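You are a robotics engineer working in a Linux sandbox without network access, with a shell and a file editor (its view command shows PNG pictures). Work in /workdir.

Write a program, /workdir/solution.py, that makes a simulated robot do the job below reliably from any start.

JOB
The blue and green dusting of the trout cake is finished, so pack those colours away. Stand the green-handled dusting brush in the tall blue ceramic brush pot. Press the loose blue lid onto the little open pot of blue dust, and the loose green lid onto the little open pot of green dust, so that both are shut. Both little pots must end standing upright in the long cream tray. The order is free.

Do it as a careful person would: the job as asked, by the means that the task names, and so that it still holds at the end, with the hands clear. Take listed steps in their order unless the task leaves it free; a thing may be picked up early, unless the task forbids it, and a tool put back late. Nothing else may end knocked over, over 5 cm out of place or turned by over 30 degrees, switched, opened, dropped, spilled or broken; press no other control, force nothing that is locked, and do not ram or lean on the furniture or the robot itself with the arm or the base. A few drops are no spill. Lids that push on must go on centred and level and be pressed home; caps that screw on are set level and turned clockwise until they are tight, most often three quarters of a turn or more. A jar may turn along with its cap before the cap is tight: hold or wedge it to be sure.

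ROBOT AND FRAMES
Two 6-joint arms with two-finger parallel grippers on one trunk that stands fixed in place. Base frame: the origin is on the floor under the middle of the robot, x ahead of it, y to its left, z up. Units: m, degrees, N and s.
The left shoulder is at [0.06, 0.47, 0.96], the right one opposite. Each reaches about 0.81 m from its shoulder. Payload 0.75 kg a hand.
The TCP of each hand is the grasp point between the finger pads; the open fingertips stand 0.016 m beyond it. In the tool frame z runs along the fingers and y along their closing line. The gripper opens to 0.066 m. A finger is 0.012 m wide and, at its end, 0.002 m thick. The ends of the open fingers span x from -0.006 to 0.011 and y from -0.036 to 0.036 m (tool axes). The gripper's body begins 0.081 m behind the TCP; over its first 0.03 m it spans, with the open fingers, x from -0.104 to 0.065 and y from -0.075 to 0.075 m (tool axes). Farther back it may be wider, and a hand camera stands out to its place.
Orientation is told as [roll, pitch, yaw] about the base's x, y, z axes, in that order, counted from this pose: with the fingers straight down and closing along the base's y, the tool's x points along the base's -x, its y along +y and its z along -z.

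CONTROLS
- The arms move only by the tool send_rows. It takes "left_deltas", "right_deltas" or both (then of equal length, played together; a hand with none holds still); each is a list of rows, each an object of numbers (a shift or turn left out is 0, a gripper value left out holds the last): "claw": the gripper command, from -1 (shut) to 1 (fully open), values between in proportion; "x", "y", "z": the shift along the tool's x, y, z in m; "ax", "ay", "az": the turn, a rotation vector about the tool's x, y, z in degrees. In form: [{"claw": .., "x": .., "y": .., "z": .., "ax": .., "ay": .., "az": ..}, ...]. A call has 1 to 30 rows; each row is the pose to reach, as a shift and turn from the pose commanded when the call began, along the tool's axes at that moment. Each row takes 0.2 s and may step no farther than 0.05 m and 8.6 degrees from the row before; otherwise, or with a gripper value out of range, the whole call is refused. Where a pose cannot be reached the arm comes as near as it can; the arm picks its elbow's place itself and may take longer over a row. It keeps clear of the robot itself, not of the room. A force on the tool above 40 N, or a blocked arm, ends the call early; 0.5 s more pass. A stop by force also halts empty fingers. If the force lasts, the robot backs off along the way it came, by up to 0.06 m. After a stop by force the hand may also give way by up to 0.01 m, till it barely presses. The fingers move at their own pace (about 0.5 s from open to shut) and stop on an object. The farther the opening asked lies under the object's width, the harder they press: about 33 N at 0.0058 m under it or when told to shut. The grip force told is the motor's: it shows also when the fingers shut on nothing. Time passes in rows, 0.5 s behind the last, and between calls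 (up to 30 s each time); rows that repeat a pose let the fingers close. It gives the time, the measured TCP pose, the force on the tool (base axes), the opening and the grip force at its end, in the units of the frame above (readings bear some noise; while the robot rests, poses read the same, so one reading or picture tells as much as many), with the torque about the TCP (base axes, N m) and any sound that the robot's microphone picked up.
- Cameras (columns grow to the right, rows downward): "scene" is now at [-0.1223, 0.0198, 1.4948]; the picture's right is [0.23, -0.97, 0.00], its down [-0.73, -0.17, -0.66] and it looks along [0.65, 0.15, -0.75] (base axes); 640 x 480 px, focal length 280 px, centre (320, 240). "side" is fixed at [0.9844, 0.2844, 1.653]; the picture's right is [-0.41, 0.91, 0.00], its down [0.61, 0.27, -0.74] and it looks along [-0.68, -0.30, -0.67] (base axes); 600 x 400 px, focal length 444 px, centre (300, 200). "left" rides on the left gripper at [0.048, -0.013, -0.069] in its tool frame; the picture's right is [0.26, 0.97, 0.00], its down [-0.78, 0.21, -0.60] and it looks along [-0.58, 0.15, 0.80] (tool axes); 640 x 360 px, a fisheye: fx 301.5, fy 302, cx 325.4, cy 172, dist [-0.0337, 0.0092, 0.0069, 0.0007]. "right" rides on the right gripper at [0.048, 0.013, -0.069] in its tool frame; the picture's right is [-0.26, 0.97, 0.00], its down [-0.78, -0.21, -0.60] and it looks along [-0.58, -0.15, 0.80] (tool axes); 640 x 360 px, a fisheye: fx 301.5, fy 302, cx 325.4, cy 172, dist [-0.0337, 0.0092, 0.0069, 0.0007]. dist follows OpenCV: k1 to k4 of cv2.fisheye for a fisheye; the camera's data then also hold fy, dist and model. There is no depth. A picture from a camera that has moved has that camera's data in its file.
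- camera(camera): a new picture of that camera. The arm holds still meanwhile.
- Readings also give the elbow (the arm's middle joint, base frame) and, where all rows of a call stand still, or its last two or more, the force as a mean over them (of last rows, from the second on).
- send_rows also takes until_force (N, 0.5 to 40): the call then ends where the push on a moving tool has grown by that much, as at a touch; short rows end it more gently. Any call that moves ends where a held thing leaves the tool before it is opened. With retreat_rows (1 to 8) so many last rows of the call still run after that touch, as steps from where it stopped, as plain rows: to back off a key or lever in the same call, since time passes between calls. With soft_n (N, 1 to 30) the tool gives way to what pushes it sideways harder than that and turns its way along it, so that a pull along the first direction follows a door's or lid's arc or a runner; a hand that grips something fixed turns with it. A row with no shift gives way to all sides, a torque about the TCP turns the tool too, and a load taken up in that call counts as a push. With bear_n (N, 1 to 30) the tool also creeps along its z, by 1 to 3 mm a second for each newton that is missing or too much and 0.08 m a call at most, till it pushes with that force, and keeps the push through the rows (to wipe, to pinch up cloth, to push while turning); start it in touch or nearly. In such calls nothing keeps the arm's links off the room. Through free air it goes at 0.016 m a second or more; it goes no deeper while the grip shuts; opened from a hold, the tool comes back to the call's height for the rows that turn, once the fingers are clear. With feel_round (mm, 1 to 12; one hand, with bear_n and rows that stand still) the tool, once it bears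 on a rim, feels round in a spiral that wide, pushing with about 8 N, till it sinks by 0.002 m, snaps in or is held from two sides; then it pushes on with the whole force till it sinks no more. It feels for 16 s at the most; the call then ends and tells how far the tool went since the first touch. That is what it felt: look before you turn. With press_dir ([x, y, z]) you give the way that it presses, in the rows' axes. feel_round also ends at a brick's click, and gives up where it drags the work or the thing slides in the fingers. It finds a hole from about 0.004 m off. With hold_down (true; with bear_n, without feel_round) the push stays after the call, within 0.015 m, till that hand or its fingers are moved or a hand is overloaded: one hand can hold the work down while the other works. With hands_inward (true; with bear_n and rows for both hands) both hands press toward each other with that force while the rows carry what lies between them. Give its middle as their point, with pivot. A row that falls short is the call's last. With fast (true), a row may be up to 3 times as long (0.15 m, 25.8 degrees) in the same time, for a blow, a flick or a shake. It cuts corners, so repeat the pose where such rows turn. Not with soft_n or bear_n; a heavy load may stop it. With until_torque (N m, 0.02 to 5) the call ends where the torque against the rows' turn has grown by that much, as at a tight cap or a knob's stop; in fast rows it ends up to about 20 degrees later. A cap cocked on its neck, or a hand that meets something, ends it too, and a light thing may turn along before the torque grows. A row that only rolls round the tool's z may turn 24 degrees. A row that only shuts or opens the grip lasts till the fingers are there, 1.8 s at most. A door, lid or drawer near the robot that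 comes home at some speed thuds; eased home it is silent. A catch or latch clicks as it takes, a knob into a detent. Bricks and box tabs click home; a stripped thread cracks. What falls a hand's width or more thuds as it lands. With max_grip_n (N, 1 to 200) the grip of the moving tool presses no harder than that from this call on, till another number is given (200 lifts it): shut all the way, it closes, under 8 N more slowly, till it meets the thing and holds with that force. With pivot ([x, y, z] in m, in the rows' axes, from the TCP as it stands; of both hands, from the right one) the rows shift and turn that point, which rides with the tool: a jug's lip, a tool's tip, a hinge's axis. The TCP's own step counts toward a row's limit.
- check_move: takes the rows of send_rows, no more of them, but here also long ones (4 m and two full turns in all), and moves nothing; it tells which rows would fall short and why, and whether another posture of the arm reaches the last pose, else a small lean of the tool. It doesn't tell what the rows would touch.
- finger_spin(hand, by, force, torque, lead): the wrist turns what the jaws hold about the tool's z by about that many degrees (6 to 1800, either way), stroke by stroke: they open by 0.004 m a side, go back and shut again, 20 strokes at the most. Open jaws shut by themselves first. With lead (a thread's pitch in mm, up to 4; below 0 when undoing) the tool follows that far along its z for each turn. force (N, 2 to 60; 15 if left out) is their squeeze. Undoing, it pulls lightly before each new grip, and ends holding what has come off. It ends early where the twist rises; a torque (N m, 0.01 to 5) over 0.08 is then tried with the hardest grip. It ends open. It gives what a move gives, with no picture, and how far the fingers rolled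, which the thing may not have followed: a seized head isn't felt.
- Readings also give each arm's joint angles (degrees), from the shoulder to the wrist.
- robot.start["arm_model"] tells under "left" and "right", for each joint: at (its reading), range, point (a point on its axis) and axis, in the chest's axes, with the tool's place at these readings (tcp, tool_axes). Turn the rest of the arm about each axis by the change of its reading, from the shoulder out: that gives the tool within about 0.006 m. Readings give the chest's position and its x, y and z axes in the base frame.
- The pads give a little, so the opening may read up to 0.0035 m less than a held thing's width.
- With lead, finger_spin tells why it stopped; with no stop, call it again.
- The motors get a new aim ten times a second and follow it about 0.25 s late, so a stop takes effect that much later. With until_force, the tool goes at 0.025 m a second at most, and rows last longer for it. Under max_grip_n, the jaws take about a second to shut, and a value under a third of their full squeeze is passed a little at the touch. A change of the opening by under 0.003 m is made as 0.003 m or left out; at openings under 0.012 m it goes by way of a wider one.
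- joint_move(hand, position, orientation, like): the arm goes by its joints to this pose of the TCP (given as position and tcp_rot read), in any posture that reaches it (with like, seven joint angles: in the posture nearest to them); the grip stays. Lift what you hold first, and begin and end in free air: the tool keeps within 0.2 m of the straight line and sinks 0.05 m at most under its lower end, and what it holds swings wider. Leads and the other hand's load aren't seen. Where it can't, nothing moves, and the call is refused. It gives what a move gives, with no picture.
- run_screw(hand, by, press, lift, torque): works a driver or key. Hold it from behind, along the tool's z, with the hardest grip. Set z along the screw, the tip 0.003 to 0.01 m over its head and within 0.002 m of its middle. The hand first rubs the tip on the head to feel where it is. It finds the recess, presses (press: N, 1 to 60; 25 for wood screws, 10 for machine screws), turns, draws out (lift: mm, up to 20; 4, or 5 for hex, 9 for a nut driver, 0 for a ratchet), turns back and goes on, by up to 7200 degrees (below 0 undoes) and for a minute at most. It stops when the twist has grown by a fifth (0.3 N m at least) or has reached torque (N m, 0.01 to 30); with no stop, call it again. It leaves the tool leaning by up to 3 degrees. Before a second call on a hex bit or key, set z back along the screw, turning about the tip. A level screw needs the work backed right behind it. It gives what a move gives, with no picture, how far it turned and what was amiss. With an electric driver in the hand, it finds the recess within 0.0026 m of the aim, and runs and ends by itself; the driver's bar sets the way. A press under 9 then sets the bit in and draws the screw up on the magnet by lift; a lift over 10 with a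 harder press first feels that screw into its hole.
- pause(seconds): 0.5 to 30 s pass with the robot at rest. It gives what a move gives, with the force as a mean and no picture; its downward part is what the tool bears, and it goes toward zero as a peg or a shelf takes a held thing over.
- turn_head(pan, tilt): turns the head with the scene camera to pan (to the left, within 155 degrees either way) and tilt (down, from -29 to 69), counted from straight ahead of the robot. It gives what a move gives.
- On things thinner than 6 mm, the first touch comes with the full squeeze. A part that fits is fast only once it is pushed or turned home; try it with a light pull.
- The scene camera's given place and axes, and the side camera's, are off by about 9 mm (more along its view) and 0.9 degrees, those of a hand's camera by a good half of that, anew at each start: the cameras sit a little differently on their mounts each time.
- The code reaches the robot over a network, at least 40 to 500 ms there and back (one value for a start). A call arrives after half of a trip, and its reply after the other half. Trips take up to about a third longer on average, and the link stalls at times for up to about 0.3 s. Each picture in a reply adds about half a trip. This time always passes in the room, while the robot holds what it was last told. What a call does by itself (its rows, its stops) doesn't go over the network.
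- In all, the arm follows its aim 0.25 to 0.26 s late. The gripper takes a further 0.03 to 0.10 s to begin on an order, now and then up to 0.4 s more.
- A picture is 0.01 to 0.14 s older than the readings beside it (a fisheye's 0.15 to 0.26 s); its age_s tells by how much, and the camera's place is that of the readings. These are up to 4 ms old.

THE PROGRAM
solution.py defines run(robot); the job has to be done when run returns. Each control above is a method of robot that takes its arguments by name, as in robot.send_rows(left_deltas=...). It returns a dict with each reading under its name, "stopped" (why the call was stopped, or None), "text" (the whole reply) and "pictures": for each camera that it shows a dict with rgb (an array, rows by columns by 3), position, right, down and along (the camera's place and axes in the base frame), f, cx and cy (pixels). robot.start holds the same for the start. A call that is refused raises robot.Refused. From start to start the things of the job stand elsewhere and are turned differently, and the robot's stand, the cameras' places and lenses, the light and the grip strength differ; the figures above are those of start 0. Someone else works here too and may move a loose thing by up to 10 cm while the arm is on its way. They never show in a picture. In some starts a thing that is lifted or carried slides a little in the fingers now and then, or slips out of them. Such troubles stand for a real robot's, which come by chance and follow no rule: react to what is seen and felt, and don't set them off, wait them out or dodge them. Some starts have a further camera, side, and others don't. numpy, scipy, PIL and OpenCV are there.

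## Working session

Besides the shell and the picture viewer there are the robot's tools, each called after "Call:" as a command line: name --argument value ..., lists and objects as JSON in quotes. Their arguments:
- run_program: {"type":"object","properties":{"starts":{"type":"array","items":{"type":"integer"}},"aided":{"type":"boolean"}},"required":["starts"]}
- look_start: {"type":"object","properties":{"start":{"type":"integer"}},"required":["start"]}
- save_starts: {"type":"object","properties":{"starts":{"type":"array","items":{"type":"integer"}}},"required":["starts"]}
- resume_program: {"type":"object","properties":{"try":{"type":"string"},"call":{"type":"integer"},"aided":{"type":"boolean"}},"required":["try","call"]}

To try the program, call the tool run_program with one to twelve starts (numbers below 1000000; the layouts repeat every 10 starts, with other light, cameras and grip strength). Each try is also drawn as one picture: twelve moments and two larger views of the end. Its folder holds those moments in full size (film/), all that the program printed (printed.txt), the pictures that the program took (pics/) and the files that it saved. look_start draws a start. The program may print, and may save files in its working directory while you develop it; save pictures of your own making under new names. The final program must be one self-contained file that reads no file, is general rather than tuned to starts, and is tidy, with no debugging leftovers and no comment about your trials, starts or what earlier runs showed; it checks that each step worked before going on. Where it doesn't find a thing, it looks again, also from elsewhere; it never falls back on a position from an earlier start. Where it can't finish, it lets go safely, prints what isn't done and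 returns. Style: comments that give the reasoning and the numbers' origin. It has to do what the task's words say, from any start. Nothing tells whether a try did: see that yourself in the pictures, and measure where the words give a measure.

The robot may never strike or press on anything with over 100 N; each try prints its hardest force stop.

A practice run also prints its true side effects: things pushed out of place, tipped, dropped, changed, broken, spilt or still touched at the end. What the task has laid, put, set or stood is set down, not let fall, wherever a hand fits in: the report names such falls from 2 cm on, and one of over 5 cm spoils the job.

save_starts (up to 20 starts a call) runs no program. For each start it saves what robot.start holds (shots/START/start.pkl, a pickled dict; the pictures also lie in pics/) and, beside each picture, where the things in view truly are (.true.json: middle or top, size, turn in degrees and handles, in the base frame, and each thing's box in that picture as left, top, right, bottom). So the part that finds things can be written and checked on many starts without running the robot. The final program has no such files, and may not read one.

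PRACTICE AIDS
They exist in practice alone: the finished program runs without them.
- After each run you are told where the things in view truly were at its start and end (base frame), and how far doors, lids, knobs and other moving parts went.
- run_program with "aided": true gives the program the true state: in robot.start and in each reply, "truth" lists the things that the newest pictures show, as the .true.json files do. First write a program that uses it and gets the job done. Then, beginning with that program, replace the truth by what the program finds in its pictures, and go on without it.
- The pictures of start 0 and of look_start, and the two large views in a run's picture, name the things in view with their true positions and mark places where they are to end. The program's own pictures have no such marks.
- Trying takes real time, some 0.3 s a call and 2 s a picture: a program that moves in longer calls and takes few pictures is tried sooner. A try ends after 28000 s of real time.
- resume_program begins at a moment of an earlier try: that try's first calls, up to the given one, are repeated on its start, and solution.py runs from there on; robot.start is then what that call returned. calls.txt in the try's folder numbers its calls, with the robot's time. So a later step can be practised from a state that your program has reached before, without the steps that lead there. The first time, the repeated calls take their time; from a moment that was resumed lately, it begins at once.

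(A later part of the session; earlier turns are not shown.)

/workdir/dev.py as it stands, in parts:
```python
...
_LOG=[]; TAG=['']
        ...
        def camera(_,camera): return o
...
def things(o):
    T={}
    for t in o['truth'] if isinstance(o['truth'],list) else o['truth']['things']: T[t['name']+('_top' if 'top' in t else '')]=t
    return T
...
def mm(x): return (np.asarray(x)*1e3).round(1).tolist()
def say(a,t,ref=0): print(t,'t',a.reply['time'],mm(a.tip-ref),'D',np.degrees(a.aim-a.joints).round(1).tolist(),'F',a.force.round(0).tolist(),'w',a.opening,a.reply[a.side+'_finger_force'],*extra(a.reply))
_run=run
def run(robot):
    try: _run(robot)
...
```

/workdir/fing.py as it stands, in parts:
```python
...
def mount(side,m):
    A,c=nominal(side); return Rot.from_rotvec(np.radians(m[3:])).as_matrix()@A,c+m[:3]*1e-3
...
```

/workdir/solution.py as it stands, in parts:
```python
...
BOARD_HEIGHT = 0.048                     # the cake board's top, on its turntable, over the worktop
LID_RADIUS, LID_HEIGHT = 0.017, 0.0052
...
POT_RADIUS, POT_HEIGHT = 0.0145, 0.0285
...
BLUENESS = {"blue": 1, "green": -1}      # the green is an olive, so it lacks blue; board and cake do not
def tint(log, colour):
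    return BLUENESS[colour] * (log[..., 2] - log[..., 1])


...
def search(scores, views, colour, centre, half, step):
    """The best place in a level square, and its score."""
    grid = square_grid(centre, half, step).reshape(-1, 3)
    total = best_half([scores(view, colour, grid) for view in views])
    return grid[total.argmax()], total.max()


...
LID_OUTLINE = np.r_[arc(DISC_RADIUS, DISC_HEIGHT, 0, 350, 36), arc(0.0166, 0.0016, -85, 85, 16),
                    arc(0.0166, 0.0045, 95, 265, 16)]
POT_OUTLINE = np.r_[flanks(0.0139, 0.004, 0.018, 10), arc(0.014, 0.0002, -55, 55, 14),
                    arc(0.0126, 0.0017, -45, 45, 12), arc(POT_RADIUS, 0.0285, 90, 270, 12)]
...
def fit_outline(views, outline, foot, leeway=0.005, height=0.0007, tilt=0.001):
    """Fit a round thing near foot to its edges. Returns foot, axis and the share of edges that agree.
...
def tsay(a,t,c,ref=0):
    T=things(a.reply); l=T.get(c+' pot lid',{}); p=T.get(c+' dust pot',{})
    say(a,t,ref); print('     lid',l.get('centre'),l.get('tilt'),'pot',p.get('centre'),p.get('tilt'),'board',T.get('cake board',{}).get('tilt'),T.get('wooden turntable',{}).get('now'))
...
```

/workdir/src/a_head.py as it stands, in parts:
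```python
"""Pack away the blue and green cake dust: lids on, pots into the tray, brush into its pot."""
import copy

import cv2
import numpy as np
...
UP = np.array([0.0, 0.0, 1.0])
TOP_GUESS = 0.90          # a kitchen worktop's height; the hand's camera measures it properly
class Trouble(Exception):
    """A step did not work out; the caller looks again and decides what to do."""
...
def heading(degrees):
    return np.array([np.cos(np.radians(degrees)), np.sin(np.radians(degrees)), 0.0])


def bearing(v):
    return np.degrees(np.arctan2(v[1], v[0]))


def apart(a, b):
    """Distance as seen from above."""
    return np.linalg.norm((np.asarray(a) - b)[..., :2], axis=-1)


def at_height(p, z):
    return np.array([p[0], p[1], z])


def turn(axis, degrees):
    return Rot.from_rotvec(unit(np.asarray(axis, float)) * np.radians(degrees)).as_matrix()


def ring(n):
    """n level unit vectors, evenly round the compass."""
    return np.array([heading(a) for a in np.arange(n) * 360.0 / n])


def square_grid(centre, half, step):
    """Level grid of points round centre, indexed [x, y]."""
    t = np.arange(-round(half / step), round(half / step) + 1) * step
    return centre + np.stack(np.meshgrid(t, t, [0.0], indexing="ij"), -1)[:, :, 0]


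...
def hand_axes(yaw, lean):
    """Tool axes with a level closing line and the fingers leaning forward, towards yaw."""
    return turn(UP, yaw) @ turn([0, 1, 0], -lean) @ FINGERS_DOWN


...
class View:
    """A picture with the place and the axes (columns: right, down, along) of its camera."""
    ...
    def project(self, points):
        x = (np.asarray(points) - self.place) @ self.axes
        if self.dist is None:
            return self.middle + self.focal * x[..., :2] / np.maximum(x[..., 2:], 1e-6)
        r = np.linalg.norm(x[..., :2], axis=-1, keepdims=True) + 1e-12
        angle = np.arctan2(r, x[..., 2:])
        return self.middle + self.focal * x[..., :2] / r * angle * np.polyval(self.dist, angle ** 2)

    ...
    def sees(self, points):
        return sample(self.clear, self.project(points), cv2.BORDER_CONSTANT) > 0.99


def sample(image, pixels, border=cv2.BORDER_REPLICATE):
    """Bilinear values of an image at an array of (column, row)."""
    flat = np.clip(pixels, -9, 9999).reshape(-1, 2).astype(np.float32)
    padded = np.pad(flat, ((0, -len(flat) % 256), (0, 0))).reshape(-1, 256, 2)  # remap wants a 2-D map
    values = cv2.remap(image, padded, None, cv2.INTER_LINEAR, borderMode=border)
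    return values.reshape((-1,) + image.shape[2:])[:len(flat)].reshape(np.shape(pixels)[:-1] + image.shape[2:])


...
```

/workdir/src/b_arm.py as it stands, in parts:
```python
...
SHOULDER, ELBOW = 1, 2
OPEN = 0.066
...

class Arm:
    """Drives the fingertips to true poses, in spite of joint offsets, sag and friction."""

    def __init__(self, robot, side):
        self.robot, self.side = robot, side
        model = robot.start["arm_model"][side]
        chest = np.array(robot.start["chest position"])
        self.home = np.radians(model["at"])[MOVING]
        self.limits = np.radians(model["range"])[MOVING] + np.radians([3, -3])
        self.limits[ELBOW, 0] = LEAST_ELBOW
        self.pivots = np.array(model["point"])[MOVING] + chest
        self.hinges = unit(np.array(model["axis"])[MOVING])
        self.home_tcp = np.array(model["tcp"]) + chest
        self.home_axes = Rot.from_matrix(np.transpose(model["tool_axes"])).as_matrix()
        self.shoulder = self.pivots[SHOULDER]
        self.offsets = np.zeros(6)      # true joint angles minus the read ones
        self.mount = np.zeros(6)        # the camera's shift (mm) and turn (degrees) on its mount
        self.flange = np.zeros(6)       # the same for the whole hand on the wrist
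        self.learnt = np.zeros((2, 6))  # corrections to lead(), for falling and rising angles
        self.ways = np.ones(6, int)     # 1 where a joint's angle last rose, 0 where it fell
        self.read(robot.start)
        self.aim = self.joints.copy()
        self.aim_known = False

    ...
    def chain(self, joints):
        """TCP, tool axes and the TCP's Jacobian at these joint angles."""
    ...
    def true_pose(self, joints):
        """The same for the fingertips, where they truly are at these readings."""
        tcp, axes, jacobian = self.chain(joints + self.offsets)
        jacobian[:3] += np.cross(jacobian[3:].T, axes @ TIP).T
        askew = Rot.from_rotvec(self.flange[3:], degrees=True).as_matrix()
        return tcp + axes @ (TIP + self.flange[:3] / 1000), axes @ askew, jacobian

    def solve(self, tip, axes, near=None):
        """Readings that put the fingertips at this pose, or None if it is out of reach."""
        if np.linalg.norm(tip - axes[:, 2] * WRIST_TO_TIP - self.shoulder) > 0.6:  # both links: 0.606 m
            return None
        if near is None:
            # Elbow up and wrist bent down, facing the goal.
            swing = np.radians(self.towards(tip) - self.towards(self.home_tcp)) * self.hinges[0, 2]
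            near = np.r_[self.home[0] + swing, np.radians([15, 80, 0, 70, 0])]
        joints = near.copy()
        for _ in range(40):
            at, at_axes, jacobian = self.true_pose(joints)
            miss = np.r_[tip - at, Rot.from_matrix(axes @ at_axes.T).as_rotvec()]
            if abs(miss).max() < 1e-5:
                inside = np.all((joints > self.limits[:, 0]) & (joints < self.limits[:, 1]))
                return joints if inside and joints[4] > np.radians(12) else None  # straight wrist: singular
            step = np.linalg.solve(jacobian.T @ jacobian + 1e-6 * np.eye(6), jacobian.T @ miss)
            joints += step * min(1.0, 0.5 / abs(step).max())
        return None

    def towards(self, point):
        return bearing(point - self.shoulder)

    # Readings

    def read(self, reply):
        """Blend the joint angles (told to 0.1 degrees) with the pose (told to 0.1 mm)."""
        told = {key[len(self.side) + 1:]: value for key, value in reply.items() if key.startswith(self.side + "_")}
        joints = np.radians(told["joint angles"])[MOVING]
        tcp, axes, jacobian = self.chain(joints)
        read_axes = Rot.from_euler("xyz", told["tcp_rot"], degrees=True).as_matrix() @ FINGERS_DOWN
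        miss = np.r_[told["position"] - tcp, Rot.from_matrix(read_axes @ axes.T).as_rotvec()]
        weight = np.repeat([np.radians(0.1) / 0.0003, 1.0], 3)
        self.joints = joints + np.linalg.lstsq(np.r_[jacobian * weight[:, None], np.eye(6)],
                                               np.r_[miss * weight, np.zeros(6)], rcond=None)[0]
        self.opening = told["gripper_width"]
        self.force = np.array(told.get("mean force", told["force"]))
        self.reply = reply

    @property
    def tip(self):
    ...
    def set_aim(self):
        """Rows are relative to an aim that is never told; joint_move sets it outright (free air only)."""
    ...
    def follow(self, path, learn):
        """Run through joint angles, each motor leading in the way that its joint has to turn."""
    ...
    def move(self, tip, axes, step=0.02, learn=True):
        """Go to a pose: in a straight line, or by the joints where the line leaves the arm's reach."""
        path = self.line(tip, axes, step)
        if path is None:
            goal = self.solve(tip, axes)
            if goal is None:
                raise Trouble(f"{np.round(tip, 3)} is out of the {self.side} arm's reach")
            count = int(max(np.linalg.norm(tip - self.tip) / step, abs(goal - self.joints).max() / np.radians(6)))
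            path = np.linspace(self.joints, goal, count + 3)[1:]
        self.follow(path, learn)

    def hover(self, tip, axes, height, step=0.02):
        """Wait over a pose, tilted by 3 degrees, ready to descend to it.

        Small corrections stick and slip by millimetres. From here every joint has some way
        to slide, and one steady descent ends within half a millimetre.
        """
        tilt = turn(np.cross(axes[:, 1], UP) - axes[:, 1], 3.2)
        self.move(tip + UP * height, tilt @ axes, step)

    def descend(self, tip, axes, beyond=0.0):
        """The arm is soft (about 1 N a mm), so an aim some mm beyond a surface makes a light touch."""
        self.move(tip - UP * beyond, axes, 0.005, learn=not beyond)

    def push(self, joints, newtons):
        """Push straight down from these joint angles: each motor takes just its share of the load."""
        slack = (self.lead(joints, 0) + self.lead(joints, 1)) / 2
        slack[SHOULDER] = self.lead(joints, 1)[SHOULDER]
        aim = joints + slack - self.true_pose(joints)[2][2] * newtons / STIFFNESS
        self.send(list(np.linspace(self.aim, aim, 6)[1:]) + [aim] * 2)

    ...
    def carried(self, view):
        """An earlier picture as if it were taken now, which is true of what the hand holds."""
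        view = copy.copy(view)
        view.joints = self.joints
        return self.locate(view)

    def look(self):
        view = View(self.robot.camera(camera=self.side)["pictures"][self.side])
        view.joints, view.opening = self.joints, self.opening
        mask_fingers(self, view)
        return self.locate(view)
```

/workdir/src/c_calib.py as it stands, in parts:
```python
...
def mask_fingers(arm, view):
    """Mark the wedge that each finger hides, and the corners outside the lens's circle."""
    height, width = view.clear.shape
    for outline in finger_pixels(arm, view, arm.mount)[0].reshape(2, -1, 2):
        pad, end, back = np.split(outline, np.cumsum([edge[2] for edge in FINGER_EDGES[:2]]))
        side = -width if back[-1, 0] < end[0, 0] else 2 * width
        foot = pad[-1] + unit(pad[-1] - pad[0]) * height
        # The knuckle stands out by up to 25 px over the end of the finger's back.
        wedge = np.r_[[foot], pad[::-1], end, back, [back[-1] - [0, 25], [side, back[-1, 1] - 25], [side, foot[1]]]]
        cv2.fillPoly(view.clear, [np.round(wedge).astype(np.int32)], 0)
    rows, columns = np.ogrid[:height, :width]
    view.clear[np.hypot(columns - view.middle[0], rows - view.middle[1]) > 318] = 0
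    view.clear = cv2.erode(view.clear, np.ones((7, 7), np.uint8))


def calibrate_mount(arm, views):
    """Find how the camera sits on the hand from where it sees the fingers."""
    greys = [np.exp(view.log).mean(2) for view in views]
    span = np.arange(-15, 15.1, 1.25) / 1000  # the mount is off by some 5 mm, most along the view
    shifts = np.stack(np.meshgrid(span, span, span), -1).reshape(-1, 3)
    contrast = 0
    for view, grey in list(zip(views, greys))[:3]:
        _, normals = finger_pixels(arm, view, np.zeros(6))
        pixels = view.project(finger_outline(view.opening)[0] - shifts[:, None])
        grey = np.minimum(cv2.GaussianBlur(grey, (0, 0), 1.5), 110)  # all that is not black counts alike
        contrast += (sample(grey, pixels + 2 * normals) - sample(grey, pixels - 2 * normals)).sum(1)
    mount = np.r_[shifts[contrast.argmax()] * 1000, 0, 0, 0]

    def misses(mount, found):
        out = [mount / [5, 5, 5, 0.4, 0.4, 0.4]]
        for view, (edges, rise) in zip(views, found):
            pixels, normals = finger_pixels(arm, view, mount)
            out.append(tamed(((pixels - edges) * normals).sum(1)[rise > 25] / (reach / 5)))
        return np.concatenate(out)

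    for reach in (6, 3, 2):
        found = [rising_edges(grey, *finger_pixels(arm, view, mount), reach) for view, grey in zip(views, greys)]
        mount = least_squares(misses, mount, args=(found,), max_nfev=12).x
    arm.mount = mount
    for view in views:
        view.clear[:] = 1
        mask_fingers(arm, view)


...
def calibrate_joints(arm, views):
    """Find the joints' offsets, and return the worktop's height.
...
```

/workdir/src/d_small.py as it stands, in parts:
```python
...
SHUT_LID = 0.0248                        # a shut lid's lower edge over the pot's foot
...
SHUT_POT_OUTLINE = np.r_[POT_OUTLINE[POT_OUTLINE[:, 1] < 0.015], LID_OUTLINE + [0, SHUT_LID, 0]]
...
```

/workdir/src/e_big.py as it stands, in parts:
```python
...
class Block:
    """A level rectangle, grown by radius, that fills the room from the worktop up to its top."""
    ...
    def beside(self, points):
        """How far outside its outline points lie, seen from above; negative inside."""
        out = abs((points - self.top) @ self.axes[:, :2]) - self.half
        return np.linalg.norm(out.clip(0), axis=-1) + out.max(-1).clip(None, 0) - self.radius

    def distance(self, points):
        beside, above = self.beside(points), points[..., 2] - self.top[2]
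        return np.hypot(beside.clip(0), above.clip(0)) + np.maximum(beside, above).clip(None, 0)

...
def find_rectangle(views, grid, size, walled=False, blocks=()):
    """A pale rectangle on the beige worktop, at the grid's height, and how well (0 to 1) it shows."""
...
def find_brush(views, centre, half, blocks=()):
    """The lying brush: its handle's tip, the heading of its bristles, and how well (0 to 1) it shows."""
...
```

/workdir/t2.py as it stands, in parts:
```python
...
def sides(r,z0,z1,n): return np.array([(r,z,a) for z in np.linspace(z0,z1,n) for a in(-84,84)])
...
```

View /workdir/pics/m.png

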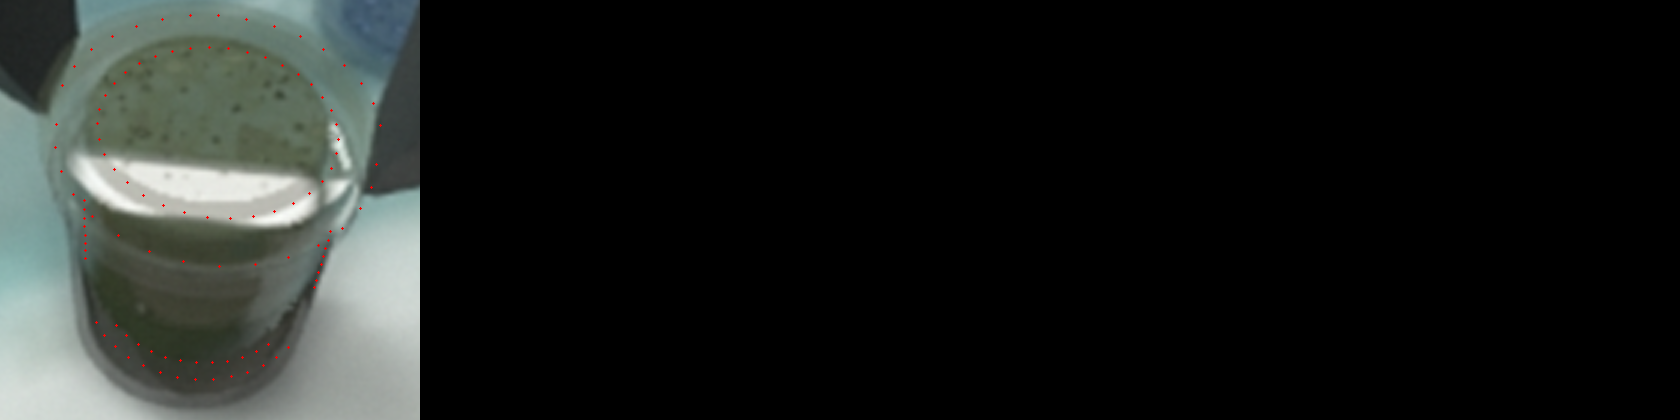

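```bash
cd /workdir && cat > mk <<'E'
#!/bin/bash
# ./mk [exp.py] : dev build ; ./mk final : clean build (drops lines that end in #dev)
cd /workdir
if [ "$1" = final ]; then cat src/*.py | grep -v '#dev$' > solution.py; else cat src/*.py $1 dev.py > solution.py; fi
python3 -m py_compile solution.py && wc -l solution.py
E
python3 - <<'E'
s=open('src/b_arm.py').read()
s=s.replace('''            near = np.r_[self.home[0] + swing, np.radians([15, 80, 0, 70, 0])]
''','''            roll = wrapped(bearing(axes[:, 1]) - 90 - self.towards(tip))
            near = np.r_[self.home[0] + swing, np.radians([15, 80, 0, 70, roll])]
''')
s=s.replace('''    def towards(self, point):
        return bearing(point - self.shoulder)
''','''    def towards(self, point):
        return bearing(point - self.shoulder)

    def raised(self, joints, height):
        """The hand works at the shoulder's height, so that joint alone lifts it, and always can."""
        return joints - np.eye(6)[SHOULDER] * height / apart(self.chain(joints)[0], self.shoulder)

    def swing(self, start, goal, step):
        """Joint angles on the direct way between two postures."""
        length = np.linalg.norm(self.chain(goal)[0] - self.chain(start)[0])
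        return list(np.linspace(start, goal, int(max(length / step, abs(goal - start).max() / np.radians(6))) + 3)[1:])
''')
s=s.replace('''            count = int(max(np.linalg.norm(tip - self.tip) / step, abs(goal - self.joints).max() / np.radians(6)))
            path = np.linspace(self.joints, goal, count + 3)[1:]
''','''            path = self.swing(self.joints, goal, step)
''')
a=s.index('    def hover('); b=s.index('    def descend(')
s=s[:a]+s[b:]
s=s.replace('''        self.reply = reply
''','''        self.reply = reply
        self.snapped |= "snap" in reply.get("text", "")
''').replace('''        self.read(robot.start)
''','''        self.snapped = False
        self.read(robot.start)
''')
s=s.replace('''class Arm:''','''def poised(axes):
    """The axes with which to wait over a pose: tilted by 3 degrees.

    Small corrections stick and slip by millimetres. From there every joint has some way
    to slide, and one steady descent ends within half a millimetre.
    """
    return turn(np.cross(axes[:, 1], UP) - axes[:, 1], 3.2) @ axes


class Arm:''')
open('src/b_arm.py','w').write(s)
s=open('src/a_head.py').read()
s=s.replace('''def apart(''','''def wrapped(degrees, period=360):
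    return (degrees + period / 2) % period - period / 2


def apart(''')
open('src/a_head.py','w').write(s)
E
cat > src/f_bench.py <<'E'

# ---------------------------------------------------------------------------- what one arm knows of the bench

# Poses round the little pots from which the arm is calibrated: m ahead, left and over the
# worktop, then yaw and lean. They differ in every joint, so that each offset shows.
SURVEY = [(-0.20, 0.00, 0.26, 0, 0), (-0.26, 0.05, 0.28, -10, -8), (-0.16, 0.10, 0.22, -30, 10),
          (-0.13, 0.06, 0.19, -20, 22), (-0.16, 0.00, 0.19, 0, 30), (-0.13, -0.07, 0.19, 25, 22),
          (-0.18, -0.12, 0.22, 35, 5), (-0.26, -0.06, 0.19, 10, 20), (-0.17, 0.00, 0.19, 0, 0)]


def hand_points(opening):
    """Points on the two tapering fingers and on the hand's body, from the fingertips in tool axes."""
    fingers = [(x, side * (opening / 2 + y), -back) for back in np.arange(0, 0.05, 0.006) for side in (-1, 1)
               for x, y in ((-0.009 - 0.36 * back, 0.002), (-0.004, 0.002 + 0.3 * back),
                            (0.001 + 0.2 * back, 0.002 + 0.44 * back), (0.001 + 0.2 * back, 0))]
    body = [(x, y, z) for x in np.linspace(-0.11, 0.0585, 6) for y in np.linspace(-0.075, 0.075, 7)
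            for z in (-0.097, -0.127)]
    return np.array(fingers + body)


class Small:
    """A lid or a little pot: how it looks, and where its foot was last seen."""

    def __init__(self, colour, kind, foot):
        self.colour, self.foot, self.seen = colour, foot, False
        self.become(kind)

    def become(self, kind):
        self.kind = kind
        self.scores, self.outline, self.radius, self.height = {
            "lid": (lid_scores, LID_OUTLINE, LID_RADIUS, LID_HEIGHT),
            "open pot": (pot_scores, POT_OUTLINE, POT_RADIUS, POT_HEIGHT),
            "shut pot": (shut_pot_scores, SHUT_POT_OUTLINE, LID_RADIUS, SHUT_LID + LID_HEIGHT)}[kind]

    def __str__(self):
        return f"the {self.colour} {self.kind}"


class Bench:
    """Where things are, as one arm's own camera sees them; and ways among them."""

    def __init__(self, arm, spot, jar):
        self.arm = arm
        self.top = TOP_GUESS
        self.board = self.tray = None
        self.jar = Block(at_height(jar, self.top + JAR_HEIGHT), radius=JAR_RADIUS)
        self.lids = {colour: Small(colour, "lid", spot) for colour in BLUENESS}
        self.pots = {colour: Small(colour, "open pot", spot) for colour in BLUENESS}
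        self.load = np.zeros((0, 3))  # points on what the hand holds, like hand_points
        self.survey(spot)

    def survey(self, spot):
        arm, ahead = self.arm, self.arm.towards(spot)
        fingers, views = [], []
        for *place, yaw, lean in SURVEY:
            self.visit(at_height(spot, self.top) + turn(UP, ahead) @ place, ahead + yaw, lean, lean)
            if not views:
                for opening in (0.02, 0.045, OPEN):
                    arm.grip(opening)
                    fingers.append(arm.look())
            views.append(arm.look())
        calibrate_mount(arm, fingers + views[2::2])
        self.top = calibrate_joints(arm, views)
        print('top', self.top, arm.side, np.degrees(arm.offsets).round(1), arm.mount.round(1), arm.flange.round(1)) #dev
        for view in views:
            mask_fingers(arm, view)
        self.find_board(views, spot, 0.4)
        self.survey_views = views
        for thing in [*self.pots.values(), *self.lids.values()]:
            foot, score = self.spot_small(thing, views, spot, 0.2)
            if score > 0.35:
                thing.foot, thing.seen = foot, True

    # Room to move

    def blocks(self, ignored=()):
        blocks = [Block(UP * self.top, size=(4, 4)), self.jar]
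        if self.board:
            # The trout's body lies along the middle of its board and is 0.08 m high.
            blocks += [self.board, Block(self.board.top + UP * 0.08, self.board.yaw, (0.18, 0), 0.06)]
        if self.tray:
            for axis, size in ((0, (0, TRAY_SIZE[1])), (1, (TRAY_SIZE[0], 0))):
                wall = self.tray.axes[:, axis] * (self.tray.half[axis] - 0.003)
                blocks += [Block(self.tray.top + side * wall, self.tray.yaw, size, 0.003) for side in (-1, 1)]
        return blocks + [Block(thing.foot + UP * thing.height, radius=thing.radius)
                         for thing in [*self.pots.values(), *self.lids.values()] if thing.seen and thing not in ignored]

    def clearance(self, poses, opening=None, ignored=()):
        """The least distance from the hand and its load to anything else, at each (tip, axes)."""
        own = np.r_[hand_points(opening or self.arm.opening), self.load]
        points = np.array([tip + own @ axes.T for tip, axes, *_ in poses])
        return np.min([block.distance(points) for block in self.blocks(ignored)], axis=(0, 2))

    def on_surface(self, points):
        """The points, set on the board, the tray's floor or the worktop."""
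        z = np.full(points.shape[:-1], self.top)
        if self.tray:
            z[self.tray.beside(points) < 0] += TRAY_FLOOR
        z[self.board.beside(points) < 0] = self.board.top[2]
        return points * [1, 1, 0] + UP * z[..., None]

    def travel(self, tip, axes):
        """Go to a pose by the lowest way that is clear, so that what slips has not far to fall."""
        arm = self.arm
        goal = arm.solve(tip, axes)
        if goal is None:
            raise Trouble(f"{np.round(tip, 3)} is out of the {arm.side} arm's reach")
        rooms = self.clearance([(arm.tip, arm.axes), (tip, axes)])
        low, high = sorted([arm.tip[2], tip[2]])
        for z in np.r_[low, high + np.arange(0, 0.2, 0.015)]:
            over_start, over_goal = arm.raised(arm.joints, max(z - arm.tip[2], 0)), arm.raised(goal, max(z - tip[2], 0))
            path = arm.swing(over_start, over_goal, 0.015)
            if self.clearance([arm.true_pose(joints) for joints in path]).min() > min(0.01, *rooms - 0.001):
                break
        stops = [arm.joints, over_start, over_goal, goal]
        arm.follow([joints for a, b in zip(stops, stops[1:]) if (a != b).any() for joints in arm.swing(a, b, 0.025)], True)

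    def visit(self, tip, yaw, lean, most_lean):
        """Go near a pose for a look: as high as the things below need, as leaning and near as the reach needs."""
        for _ in range(150):
            axes = hand_axes(yaw, lean)
            if self.clearance([(tip, axes)])[0] < 0.02:
                tip = tip + UP * 0.005
            elif self.arm.solve(tip, axes) is not None:
                break
            elif lean < most_lean:
                lean += 2
            else:
                tip = tip + heading(self.arm.towards(tip)) * 0.01 * np.sign(0.3 - apart(tip, self.arm.shoulder))
        self.travel(tip, axes)

    # Looking

    def overview(self, spot, half):
        """Pictures from above of all within half of a spot; the fingers hide another part in each."""
        views = []
        for side in (-1, 0, 1):
            yaw = self.arm.towards(spot) + 25 * side
            self.visit(spot + turn(UP, yaw) @ [-0.1 - half / 2, -half / 2 * side, 0.12 + half / 2], yaw, 0, 10)
            views.append(self.arm.look())
        return views

    def close_ups(self, spot):
        """Three pictures from near by and far round, since the lamp glares in one direction."""
        views = []
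        for aside in (-25, 5, 35):
            yaw = self.arm.towards(spot) + aside
            self.visit(spot - heading(yaw) * 0.05 + UP * 0.075, yaw, 12, 36)
            views.append(self.arm.look())
        return views

    def find_board(self, views, near, half):
        grid = square_grid(at_height(near, self.top + BOARD_HEIGHT), half, 0.004)
        board, score = find_rectangle(views, grid, BOARD_SIZE)
        print('board', mm(board.top), board.yaw, round(score, 2)) #dev
        if score < 0.1:
            raise Trouble("the cake board was not found")
        self.board = board

    def spot_small(self, thing, views, near, half):
        grid = self.on_surface(square_grid(near, half, 0.002).reshape(-1, 3))
        free = self.jar.beside(grid) > 0.01
        for pot in self.pots.values():
            if pot.seen and pot is not thing:
                free &= apart(grid, pot.foot) > 0.02
        foot, score = search(thing.scores, views, thing.colour, grid[free])
        print('  spot', thing, half, mm(foot), round(score, 2)) #dev
        return foot, score

    def sight(self, thing, views, near):
        """Find a small thing near a place in close pictures. Tells whether it is there."""
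        foot, score = self.spot_small(thing, views, near, 0.03)
        foot, _, share = fit_outline(views, thing.outline, foot, 0.007)
        print('  fit', thing, mm(foot), round(share, 2), 'view', views[0].n) #dev
        if score > 0.35 and share > 0.45:
            thing.foot, thing.seen = foot, True
            return True
        return False

    def locate(self, thing):
        """Look closely where a small thing was last seen; if it is gone, search ever wider."""
        near = thing.foot
        for half in (0, 0.15, 0.3):
            if half:
                near, _ = self.spot_small(thing, self.overview(thing.foot, half), thing.foot, half)
            if self.sight(thing, self.close_ups(near), near):
                return
            thing.seen = False
        raise Trouble(f"{thing} was not found")

    def locate_tray(self):
        views, near = self.survey_views, self.pots["blue"].foot
        for half in (0.12, 0.2, 0.3):
            if self.tray:
                near = self.tray.top
                views = self.overview(near, half)
            for _ in range(1 if self.tray else 2):
                grid = square_grid(at_height(near, self.top + TRAY_HEIGHT), half + 0.2, 0.003)
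                tray, score = find_rectangle(views, grid, TRAY_SIZE, True, [self.board, self.jar])
                print('tray', mm(tray.top), tray.yaw, round(score, 2), 'view', views[0].n) #dev
                if views is self.survey_views:
                    views = views + self.overview(tray.top, half)
            if score > 0.2:
                self.tray = tray
                return
        raise Trouble("the tray was not found")

    def sight_jar(self, views, half):
        foot, _ = search(jar_scores, views, None, square_grid(at_height(self.jar.top, self.top), half, 0.005))
        foot, score = search(jar_scores, views, None, square_grid(foot, 0.008, 0.001))
        print('jar', mm(foot), round(score, 2), 'view', views[0].n) #dev
        if score > 0.3:
            self.jar = Block(foot + UP * JAR_HEIGHT, radius=JAR_RADIUS)
        return score > 0.3

    def locate_jar(self):
        """Returns the pictures that show it."""
        for half in (0.15, 0.35):
            views = self.overview(self.jar.top - UP * JAR_HEIGHT / 2, half)
            if self.sight_jar(views, half):
                return views
        raise Trouble("the brush pot was not found")

E
cat > src/g_job.py <<'E'

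# ---------------------------------------------------------------------------- the job

AJAR = 0.043        # 4.5 mm of play on each side of a lid
POT_GRIP = 0.019    # the fingertips' height over a shut pot's foot: the lid then lies well inside the pads
BRUSH_GRIP = 0.125  # from the handle's tip: where the brush balances, and still 30 mm over the jar's rim
BRUSH_AJAR = 0.034


class Packer(Bench):
    """The steps of the job. Each looks first, checks its result, and raises Trouble if that is wrong."""

    taken_from = None  # the pose in which the hand took what it holds

    # Choosing grasps

    def ease(self, tip, yaw, lean, ignored):
        """How good a pose is for an open hand: its clearance, up to an ample 10 mm; -1 if out of reach."""
        axes = hand_axes(yaw, lean)
        room = self.clearance([(tip, axes)], AJAR, ignored)[0]
        if room < -0.005 or self.arm.solve(tip + UP * 0.03, axes) is None:
            return -1
        return min(room, 0.01)

    def plan_carry(self, source, targets, ignored, usual_yaw=None):
        """Choose a target, and axes at both ends that differ only in yaw, so that the load stays level.

        targets are pairs of a place and its merit. A pose counts 1 mm of clearance less
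        for each 10 degrees of lean, and for each 20 degrees that it is turned from the usual.
        """
        def best_yaw(tip, lean, usual=None):
            usual, strictness = (self.arm.towards(tip), 5e-5) if usual is None else (usual, 2e-4)
            return max((self.ease(tip, usual + aside, lean, ignored) - strictness * abs(aside), usual + aside)
                       for aside in range(-70, 71, 10))

        plans = []
        for lean in range(10, 50, 3):
            start, start_yaw = best_yaw(source, lean, usual_yaw)
            for number, (target, merit) in enumerate(targets if start > -0.5 else []):
                end, end_yaw = best_yaw(target, lean)
                plans.append((start + end + merit - 1e-4 * lean, number, start_yaw, end_yaw, lean, start, end))
        if not plans or max(plans)[0] < -0.5:
            raise Trouble(f"the {self.arm.side} hand has no room or reach for {ignored[0]}")
        _, number, start_yaw, end_yaw, lean, *_ = max(plans)
        print('plan', np.round(max(plans), 4).tolist(), mm(targets[number][0])) #dev
        return targets[number][0], hand_axes(start_yaw, lean), hand_axes(end_yaw, lean)

    # Taking and putting

    def take(self, thing, axes, height):
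        """Grip a small thing with the fingertips at a height over its foot, and lift it a little."""
        arm = self.arm
        arm.grip(AJAR)
        self.travel(thing.foot + UP * (thing.height + 0.02), poised(axes))
        foot, _, share = fit_outline([arm.look()], thing.outline, thing.foot, height=0.0002)
        print('take', thing, mm(foot - thing.foot), round(share, 2), 'view', len(_LOG) - 1) #dev
        if share < 0.3 or apart(foot, thing.foot) > 0.003:
            raise Trouble(f"{thing} is not where it was")
        arm.descend(thing.foot + UP * height, axes, 0 if height else 0.001)
        say(arm, 'down', thing.foot) #dev
        self.close_on(thing, 2 * LID_RADIUS)
        foot, _, share = fit_outline([arm.look()], thing.outline, thing.foot, height=0.0002)
        self.held = (foot - arm.tip) @ arm.axes
        print('held', mm(self.held), round(share, 2), 'view', len(_LOG) - 1) #dev
        self.load = self.held + ring(8) * thing.radius @ arm.axes
        thing.seen = False
        arm.move(arm.tip + UP * 0.015, arm.axes, 0.005)

    def close_on(self, thing, width):
        self.arm.grip(0)
        say(self.arm, 'grip', self.arm.tip) #dev
        self.taken_from, self.width = (self.arm.tip, self.arm.axes), width
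        self.check_grip(thing)

    def check_grip(self, thing):
        # The pads give, so the opening reads up to 3.5 mm less than the thing's width.
        if abs(self.arm.opening + 0.002 - self.width) > 0.004:
            raise Trouble(f"{thing} is not between the fingers")

    def see_held(self, thing, views):
        """Measure anew how a small thing sits in the fingers, since it may slide."""
        arm = self.arm
        self.check_grip(thing)
        foot, axis, share = fit_outline([arm.carried(view) for view in views], thing.outline,
                                        arm.tip + arm.axes @ self.held, 0.004, 0.0005, 0.05)
        self.held = (foot - arm.tip) @ arm.axes
        print('held', mm(self.held), axis.round(3), round(share, 2), 'view', views[0].n) #dev
        return share

    def let_go(self, away):
        self.arm.grip(self.width + 0.01)
        self.taken_from, self.load = None, np.zeros((0, 3))
        self.arm.move(self.arm.tip + away, self.arm.axes, 0.006)

    def recover(self):
        """After trouble: put back what the hand still holds, and get clear."""
        arm = self.arm
        try:
            if self.taken_from and arm.opening > 0.003:
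                tip, axes = self.taken_from
                if np.linalg.norm(arm.tip - tip) > 0.005:
                    self.travel(tip + UP * 0.02, axes)
                    arm.descend(tip, axes)
                self.let_go(UP * 0.02)
        except Trouble as trouble:
            print(f"While putting back: {trouble}.")
            arm.grip(AJAR)
        self.taken_from, self.load = None, np.zeros((0, 3))
        arm.follow(arm.swing(arm.joints, arm.raised(arm.joints, max(self.top + 0.15 - arm.tip[2], 0)), 0.01), False)
        arm.set_aim()
        arm.grip(OPEN)

    # Lids

    def behind_lid(self, view):
        """The picture without the part that the held lid covers."""
        view = copy.copy(view)
        view.clear = view.clear.copy()
        rim = self.arm.tip + self.arm.axes @ self.held + ring(24) * (LID_RADIUS + 0.0012)
        pixels = view.project(np.r_[rim, rim + UP * LID_HEIGHT])
        cv2.fillConvexPoly(view.clear, cv2.convexHull(np.round(pixels).astype(np.int32)), 0)
        return view

    def shut(self, colour):
        arm, lid, pot = self.arm, self.lids[colour], self.pots[colour]
        arm.grip(OPEN)
        self.locate(pot)
        self.locate(lid)
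        # The trout lies along its board, so fingers that close that way stay off its fins.
        facing = arm.towards(lid.foot)
        _, at_lid, at_pot = self.plan_carry(lid.foot + UP * 0.01, [(pot.foot + UP * SHUT_LID, 0)], [lid],
                                            facing + wrapped(self.board.yaw + 90 - facing, 180))
        self.take(lid, at_lid, 0)
        touch = self.taken_from[0][2] - lid.foot[2] #dev
        # The lid hides what lies straight ahead of the camera, so look past it on both sides.
        views, past = [], []
        for side in (-1, 1):
            self.travel(pot.foot + UP * 0.01 - at_pot @ [0, 0.05 * side, 0.06], at_pot)
            views.append(arm.look())
            past.append(self.behind_lid(views[-1]))
        self.see_held(lid, views)
        if not self.sight(pot, past, pot.foot):
            raise Trouble(f"{pot} is not where it was")
        self.seat(lid, pot, at_pot)
        self.press()
        self.let_go(UP * 0.025)
        if not arm.snapped:
            raise Trouble(f"{lid} did not snap home")
        pot.become("shut pot")

    def seat(self, lid, pot, axes):
        """Lower the lid until it drops over the rim, which it does within 1.3 mm of the middle."""
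        arm = self.arm
        arm.snapped = False
        for nudge in np.r_[np.zeros((2, 3)), ring(6) * 0.0014] @ turn(UP, -arm.towards(pot.foot)):
            self.travel(pot.foot + UP * 0.046 - axes @ self.held + nudge, poised(axes))
            view = arm.look()
            self.see_held(lid, [view])
            foot, _, share = fit_outline([self.behind_lid(view)], pot.outline, pot.foot, 0.008, 0.0002)
            print('over', mm((foot - pot.foot) @ turn(UP, arm.towards(foot))), round(share, 2)) #dev
            if share < 0.35:
                raise Trouble(f"{pot} is not where it was")
            pot.foot = at_height(foot, pot.foot[2])
            seated = pot.foot + UP * SHUT_LID - axes @ self.held
            arm.descend(seated + nudge, axes, 0.002)
            say(arm, 'seat', seated); tsay(arm, pot.colour) #dev
            self.check_grip(lid)
            if arm.tip[2] - seated[2] < 0.0015:
                return
            arm.move(arm.tip + UP * 0.012, axes, 0.005)
        raise Trouble(f"{lid} would not drop over the rim")

    def press(self):
        """Press ever harder, up to a little over the 25 N that a push fit may take, until it snaps."""
        joints = self.arm.joints.copy()
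        for newtons in (8, 14, 20, 25, 30):
            if not self.arm.snapped:
                self.arm.push(joints, newtons)
                say(self.arm, f'press {newtons}', self.arm.true_pose(joints)[0]) #dev
        self.arm.push(joints, 2)

    # Into the tray

    def tray_places(self, pot):
        """A few well-spread places for the fingertips, with the room round the pot as their merit."""
        places = square_grid(np.zeros(3), 0.1, 0.004).reshape(-1, 3) @ self.tray.axes.T
        places = at_height(self.tray.top, self.top + TRAY_FLOOR + POT_GRIP) + places
        rooms = np.minimum(-self.tray.beside(places) - 0.007, self.board.beside(places) - 0.005) - LID_RADIUS
        places, rooms = places[rooms > 0.002], rooms[rooms > 0.002].clip(0, 0.015)
        other, = (other for other in self.pots.values() if other is not pot)
        if self.in_tray(other):
            rooms = np.minimum(rooms, apart(places, other.foot) - 2 * LID_RADIUS - 0.005)
        elif len(places):
            # Leave as good a place for the other pot, with a gap for a finger between them.
            gaps = apart(places[:, None], places) - 2 * LID_RADIUS - 0.012
            rooms = np.minimum(rooms, np.minimum(gaps, rooms).max(1))
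        merits, chosen = 2 * rooms - 0.05 * apart(places, self.arm.shoulder), []
        for number in np.argsort(-merits):
            if rooms[number] > 0 and all(apart(places[number], place) > 0.018 for place, _ in chosen):
                chosen.append((places[number], merits[number]))
        return chosen[:8]

    def in_tray(self, pot):
        return self.tray.beside(pot.foot) < -POT_RADIUS and pot.foot[2] < self.top + TRAY_HEIGHT

    def stow(self, colour):
        arm, pot = self.arm, self.pots[colour]
        arm.grip(OPEN)
        self.locate_tray()
        self.locate(pot)
        if self.in_tray(pot):
            return
        place, at_pot, at_tray = self.plan_carry(pot.foot + UP * POT_GRIP, self.tray_places(pot), [pot])
        self.take(pot, at_pot, POT_GRIP)
        self.see_held(pot, [arm.look()])
        pot.foot = place - UP * POT_GRIP
        self.travel(pot.foot + UP * 0.025 - at_tray @ self.held, poised(at_tray))
        self.see_held(pot, [arm.look()])
        arm.descend(pot.foot - at_tray @ self.held, at_tray, 0.003)
        say(arm, 'set', pot.foot - at_tray @ self.held); tsay(arm, pot.colour) #dev
        self.let_go(UP * 0.025)
        arm.grip(OPEN)
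        self.locate(pot)
        if not self.in_tray(pot):
            raise Trouble(f"{pot} is not in the tray")

    # The brush

    def locate_brush(self, views):
        near = self.jar.top
        for half in (0.1, 0.2, 0.35):
            end, yaw, score = find_brush(views, at_height(near, self.top + HANDLE_HEIGHT), 0.4, [self.board, self.jar])
            print('brush', mm(end), yaw, round(score, 2)) #dev
            if score > 0.4:
                near = end + heading(yaw) * BRUSH_LENGTH / 2
            views = self.overview(at_height(near, self.top), half)
            end, yaw, score = find_brush(views, at_height(near, self.top + HANDLE_HEIGHT), 0.22, [self.board, self.jar])
            print('brush', mm(end), yaw, round(score, 2), 'view', views[0].n) #dev
            if score > 0.6:
                return end, yaw
        raise Trouble("the brush was not found")

    def plan_brush(self, grip, bristles):
        """Axes for the grasp, and the hand's poses over the jar and in it, counted from the jar's rim.

        The fingers lean towards the handle's tip, and the other way once the brush stands, so the
        hand needs to lie level at neither end. The brush goes in slanting, as it will come to rest.
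        """
        arm, plans = self.arm, []
        for way, lean, slant, yaw in itertools.product((1, -1), (22, 30, 38), (12, 20), range(0, 360, 15)):
            grasp, standing = hand_axes(bristles + 90 + 90 * way, way * lean), hand_axes(yaw, way * (lean + slant - 90))
            shaft = standing @ grasp.T @ heading(bristles)
            over = UP * 0.015 + shaft * BRUSH_GRIP
            inside = UP * (JAR_FLOOR - JAR_HEIGHT) + shaft * BRUSH_GRIP - at_height(shaft, 0) * JAR_HEIGHT / 2
            poses = [(grip + UP * 0.02, grasp), (self.jar.top + over, standing), (self.jar.top + inside, standing)]
            joints = [arm.solve(*pose) for pose in poses]
            if all(angles is not None for angles in joints):
                room = self.clearance(poses, 0.02).clip(None, 0.015).sum()
                plans.append((room + 0.005 * way - 0.002 * abs(joints[1] - joints[0]).max() - 3e-4 * abs(lean - 30),
                              grasp, standing, over, inside))
        if not plans:
            raise Trouble(f"the {arm.side} arm can't reach from the brush to its pot")
        return max(plans, key=lambda plan: plan[0])[1:]

    def brush_in_jar(self, views):
        """Whether a green streak shows in the jar's mouth."""
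        grid = square_grid(self.jar.top, 0.06, 0.001)
        areas = []
        for view in views:
            green = ndimage.white_tophat(tint(sample(view.log, view.project(grid)), "green"), 21)
            areas.append(((green > 0.15) & view.sees(grid) & (self.jar.beside(grid) < 0)).sum())
        print('in jar', areas, 'view', views[0].n) #dev
        return sorted(areas)[-2] > 40

    def stand_brush(self):
        arm = self.arm
        arm.grip(OPEN)
        views = self.locate_jar()
        if self.brush_in_jar(views):
            return
        end, bristles = self.locate_brush(views + self.survey_views)
        grip = at_height(end, self.top) + heading(bristles) * BRUSH_GRIP
        grasp, standing, over, inside = self.plan_brush(grip, bristles)
        arm.grip(BRUSH_AJAR)
        self.travel(grip + UP * 0.03, grasp)
        arm.look() #dev
        arm.descend(grip, grasp, 0.001)
        say(arm, 'down', grip) #dev
        self.close_on("the brush", 0.009)
        self.load = (end + heading(bristles) * np.linspace(0, BRUSH_LENGTH, 12)[:, None] - arm.tip) @ arm.axes
        arm.move(grip + UP * 0.02, grasp, 0.005)
        self.check_grip("the brush")
        arm.look(); bsay(arm) #dev
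        self.travel(self.jar.top + over, standing)
        self.check_grip("the brush")
        arm.look(); headshot(arm); bsay(arm) #dev
        arm.move(self.jar.top + inside, standing, 0.008, learn=False)
        say(arm, 'in', self.jar.top + inside); bsay(arm) #dev
        self.width = 0.03
        self.let_go(-standing[:, 2] * 0.06)
        self.brush_up = True
        if not self.brush_in_jar(self.locate_jar()):
            raise Trouble("the brush is not in its pot")


def park(arm):
    """Draw the hand back over its shoulder, out of the head's view and clear of the bench."""
    arm.set_aim()
    arm.move(arm.shoulder + [0.24, 0, 0.2], hand_axes(0, 0), 0.035)


def glance(robot):
    """Roughly where the little pots and the brush pot are, from the head's camera."""
    views = []
    for pan in (0, 35, -35):
        robot.turn_head(pan=pan, tilt=45)
        views.append(View(robot.camera(camera="scene")["pictures"]["scene"]))
        _LOG.append(dict(tag='head', side='scene', pic=robot.camera(camera="scene")["pictures"]["scene"])) #dev
    reach = square_grid(np.array([0.0, 0.0, TOP_GUESS]), 1.1, 0.006).reshape(-1, 3)
    reach = reach[abs(reach[:, 0] - 0.53) < 0.3]
    jar, q = search(jar_scores, views, None, reach)
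    print('head jar', mm(jar), round(q, 2)) #dev
    reach = reach[apart(reach, jar) > 0.12] + UP * BOARD_HEIGHT
    blue, q = search(pot_scores, views, "blue", reach)
    print('head blue', mm(blue), round(q, 2)) #dev
    green, q = search(pot_scores, views, "green", reach[apart(reach, blue) < 0.2])
    print('head green', mm(green), round(q, 2)) #dev
    return (blue + green) / 2, jar


def run(robot):
    arms = [Arm(robot, side) for side in ("left", "right")]
    for arm in arms:
        park(arm)
    spot, jar = glance(robot)
    arm = min(arms, key=lambda arm: max(apart(spot, arm.shoulder), apart(jar, arm.shoulder)))
    packer = Packer(arm, spot, jar)
    packer.sight_jar(packer.survey_views, 0.1)
    for step, *args in ((packer.shut, "green"), (packer.stow, "green"), (packer.shut, "blue"), (packer.stow, "blue"),
                        (packer.stand_brush,)):
        for _ in range(2):
            try:
                print('==', step.__name__, *args, arm.reply['time'])
                step(*args)
                break
            except Trouble as trouble:
                print("TROUBLE", trouble)
                packer.recover()
    park(arm)
E
python3 - <<'E'
s=open('src/a_head.py').read()
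s=s.replace('import copy\n','import copy\nimport itertools\n'); open('src/a_head.py','w').write(s)
s=open('src/c_calib.py').read()
s=s.replace('''    height, width = view.clear.shape
''','''    height, width = view.clear.shape
    view.clear[:] = 1
''').replace('''    arm.mount = mount
    for view in views:
        view.clear[:] = 1
        mask_fingers(arm, view)
''','''    arm.mount = mount
''')
open('src/c_calib.py','w').write(s)
s=open('src/f_bench.py').read()
s=s.replace('''        for view in views:
            mask_fingers(arm, view)
''','').replace('''        self.top = calibrate_joints''','''        for view in views:
            mask_fingers(arm, view)
        self.top = calibrate_joints''')
s=s.replace('''        if self.board:
''','''        if self.brush_up:
            blocks.append(Block(at_height(self.jar.top, self.top + BRUSH_LENGTH), radius=0.08))
        if self.board:
''').replace('''        self.board = self.tray = None
''','''        self.board = self.tray = None
        self.brush_up = False
''')
open('src/f_bench.py','w').write(s)
s=open('dev.py').read()
s=s.replace("_run=run\n",'''def tsay(a,c):
    if not a.reply.get('truth'): return
    T=things(a.reply); l=T.get(c+' pot lid',{}); p=T.get(c+' dust pot',{})
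    if l and p: print('     TRUE lid-pot',mm((np.array(l['centre'])-p['centre'])@turn(UP,a.towards(a.tip))),l.get('tilt'),'pot',p.get('centre'),p.get('tilt'),T.get('wooden turntable',{}).get('now'))
def bsay(a):
    print('     q',np.degrees(a.joints).round())
    if not a.reply.get('truth'): return
    T=things(a.reply); print('     TRUE',T.get('dusting brush'),T.get('brush pot',{}).get('centre'))
def headshot(a):
    o=a.robot.camera(camera='scene'); _LOG.append(dict(tag='head',side='scene',pic=o['pictures']['scene'],truth=o.get('truth')))
_run=run
''')
open('dev.py','w').write(s)
E
sed -i "s/^        _LOG.append(dict(tag='head', side='scene', pic=robot.*#dev$/        _LOG.append(dict(tag='head', side='scene', pic=picture)) #dev/; s/^        views.append(View(robot.camera(camera=\"scene\")\[\"pictures\"\]\[\"scene\"\]))/        picture = robot.camera(camera=\"scene\")[\"pictures\"][\"scene\"]\n        views.append(View(picture))/" src/g_job.py
./mk
```

```text
1385 solution.py
```

Call:
run_program --starts '[0]' --aided true

```text
start 0: the program crashed; ended at 18 s after 18 calls; force stops 0; side effects: none; picture: runs/016_start0/film.png
truly, at the start (base frame, m): dusting brush middle [0.377, 0.164, 0.906], turned 2.0 degrees; brush pot middle [0.38, 0.027, 0.952], turned 89.0 degrees; blue dust pot middle [0.619, 0.192, 0.962], turned 56.0 degrees; pot tray top [0.512, 0.162, 0.902], turned -84.0 degrees; green dust pot middle [0.582, 0.278, 0.962], turned 30.0 degrees; pink dust pot middle [0.401, -0.248, 0.914], turned 109.0 degrees; green pot lid middle [0.531, 0.311, 0.95], turned 89.0 degrees; pot tray middle [0.512, 0.162, 0.906], turned -84.0 degrees; work sheet middle [0.481, -0.224, 0.9], its own corners [[0.638, -0.415, 0.9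], [0.614, -0.015, 0.9], [0.324, -0.033, 0.899], [0.348, -0.432, 0.9]], 100% lying open; trout cake middle [0.618, 0.427, 0.987], turned 114.0 degrees; wooden turntable middle [0.583, 0.45, 0.926], turned to -0.0 degrees (shut 0.0, open 360.0); mixing dish middle [0.536, -0.209, 0.907], turned 89.0 degrees; blue pot lid middle [0.641, 0.24, 0.95], turned 89.0 degrees; cake board middle [0.63, 0.429, 0.941], turned 114.0 degrees
truly, at the end (base frame, m): dusting brush middle [0.377, 0.164, 0.906], turned 2.0 degrees; brush pot middle [0.38, 0.027, 0.952], turned 89.0 degrees; blue dust pot middle [0.619, 0.192, 0.962], turned 56.0 degrees; pot tray top [0.512, 0.162, 0.902], turned -84.0 degrees; green dust pot middle [0.582, 0.278, 0.962], turned 30.0 degrees; green pot lid middle [0.531, 0.311, 0.95], turned 89.0 degrees; trout cake middle [0.618, 0.427, 0.987], turned 114.0 degrees; blue pot lid middle [0.641, 0.24, 0.95], turned 89.0 degrees; pot tray middle [0.512, 0.162, 0.906], turned -84.0 degrees; wooden turntable middle [0.583, 0.45, 0.926], turned to -0.0 degrees (shut 0.0, open 360.0); cake board middle [0.63, 0.429, 0.941], turned 114.0 degrees; pink dust pot middle [0.401, -0.248, 0.914], turned 109.0 degrees; work sheet middle [0.481, -0.224, 0.9], its own corners [[0.638, -0.415, 0.9], [0.614, -0.015, 0.9], [0.324, -0.033, 0.899], [0.348, -0.432, 0.9]], 100% lying open; mixing dish middle [0.536, -0.209, 0.907], turned 89.0 degrees
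truly, parts that move: wooden turntable turns from 0 (shut) to 360 (open) degrees: -0 at the start, -0 to -0 on the way, -0 at the end
head jar [408.0, 24.0, 900.0] 0.42
head blue [636.0, 192.0, 948.0] 0.73
head green [600.0, 282.0, 948.0] 0.8
Traceback (most recent call last):
  File "solution.py", line 1384, in run
    try: _run(robot)
         ~~~~^^^^^^^
  File "solution.py", line 1337, in run
    packer = Packer(arm, spot, jar)
  File "solution.py", line 824, in __init__
    self.survey(spot)
    ~~~~~~~~~~~^^^^^^
  File "solution.py", line 830, in survey
    self.visit(at_height(spot, self.top) + turn(UP, ahead) @ place, ahead + yaw, lean, lean)
    ~~~~~~~~~~^^^^^^^^^^^^^^^^^^^^^^^^^^^^^^^^^^^^^^^^^^^^^^^^^^^^^^^^^^^^^^^^^^^^^^^^^^^^^^
  File "solution.py", line 906, in visit
    self.travel(tip, axes)
    ~~~~~~~~~~~^^^^^^^^^^^
  File "solution.py", line 883, in travel
    raise Trouble(f"{np.round(tip, 3)} is out of the {arm.side} arm's reach")
<run_path>.Trouble: [0.359 0.393 1.18 ] is out of the left arm's reach
```

```bash
cd /workdir && sed -i 's/tip = tip + heading(self.arm.towards(tip)) \* 0.01 \* np.sign(0.3 - apart(tip, self.arm.shoulder))/tip = tip + heading(self.arm.towards(tip)) * 0.01 * np.sign(0.17 - apart(tip, self.arm.shoulder))/' src/f_bench.py && wc -l src/* && ./mk
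```

```text
  135 src/a_head.py
  259 src/b_arm.py
  138 src/c_calib.py
  112 src/d_small.py
  129 src/e_big.py
  226 src/f_bench.py
  350 src/g_job.py
 1349 total
1385 solution.py
```

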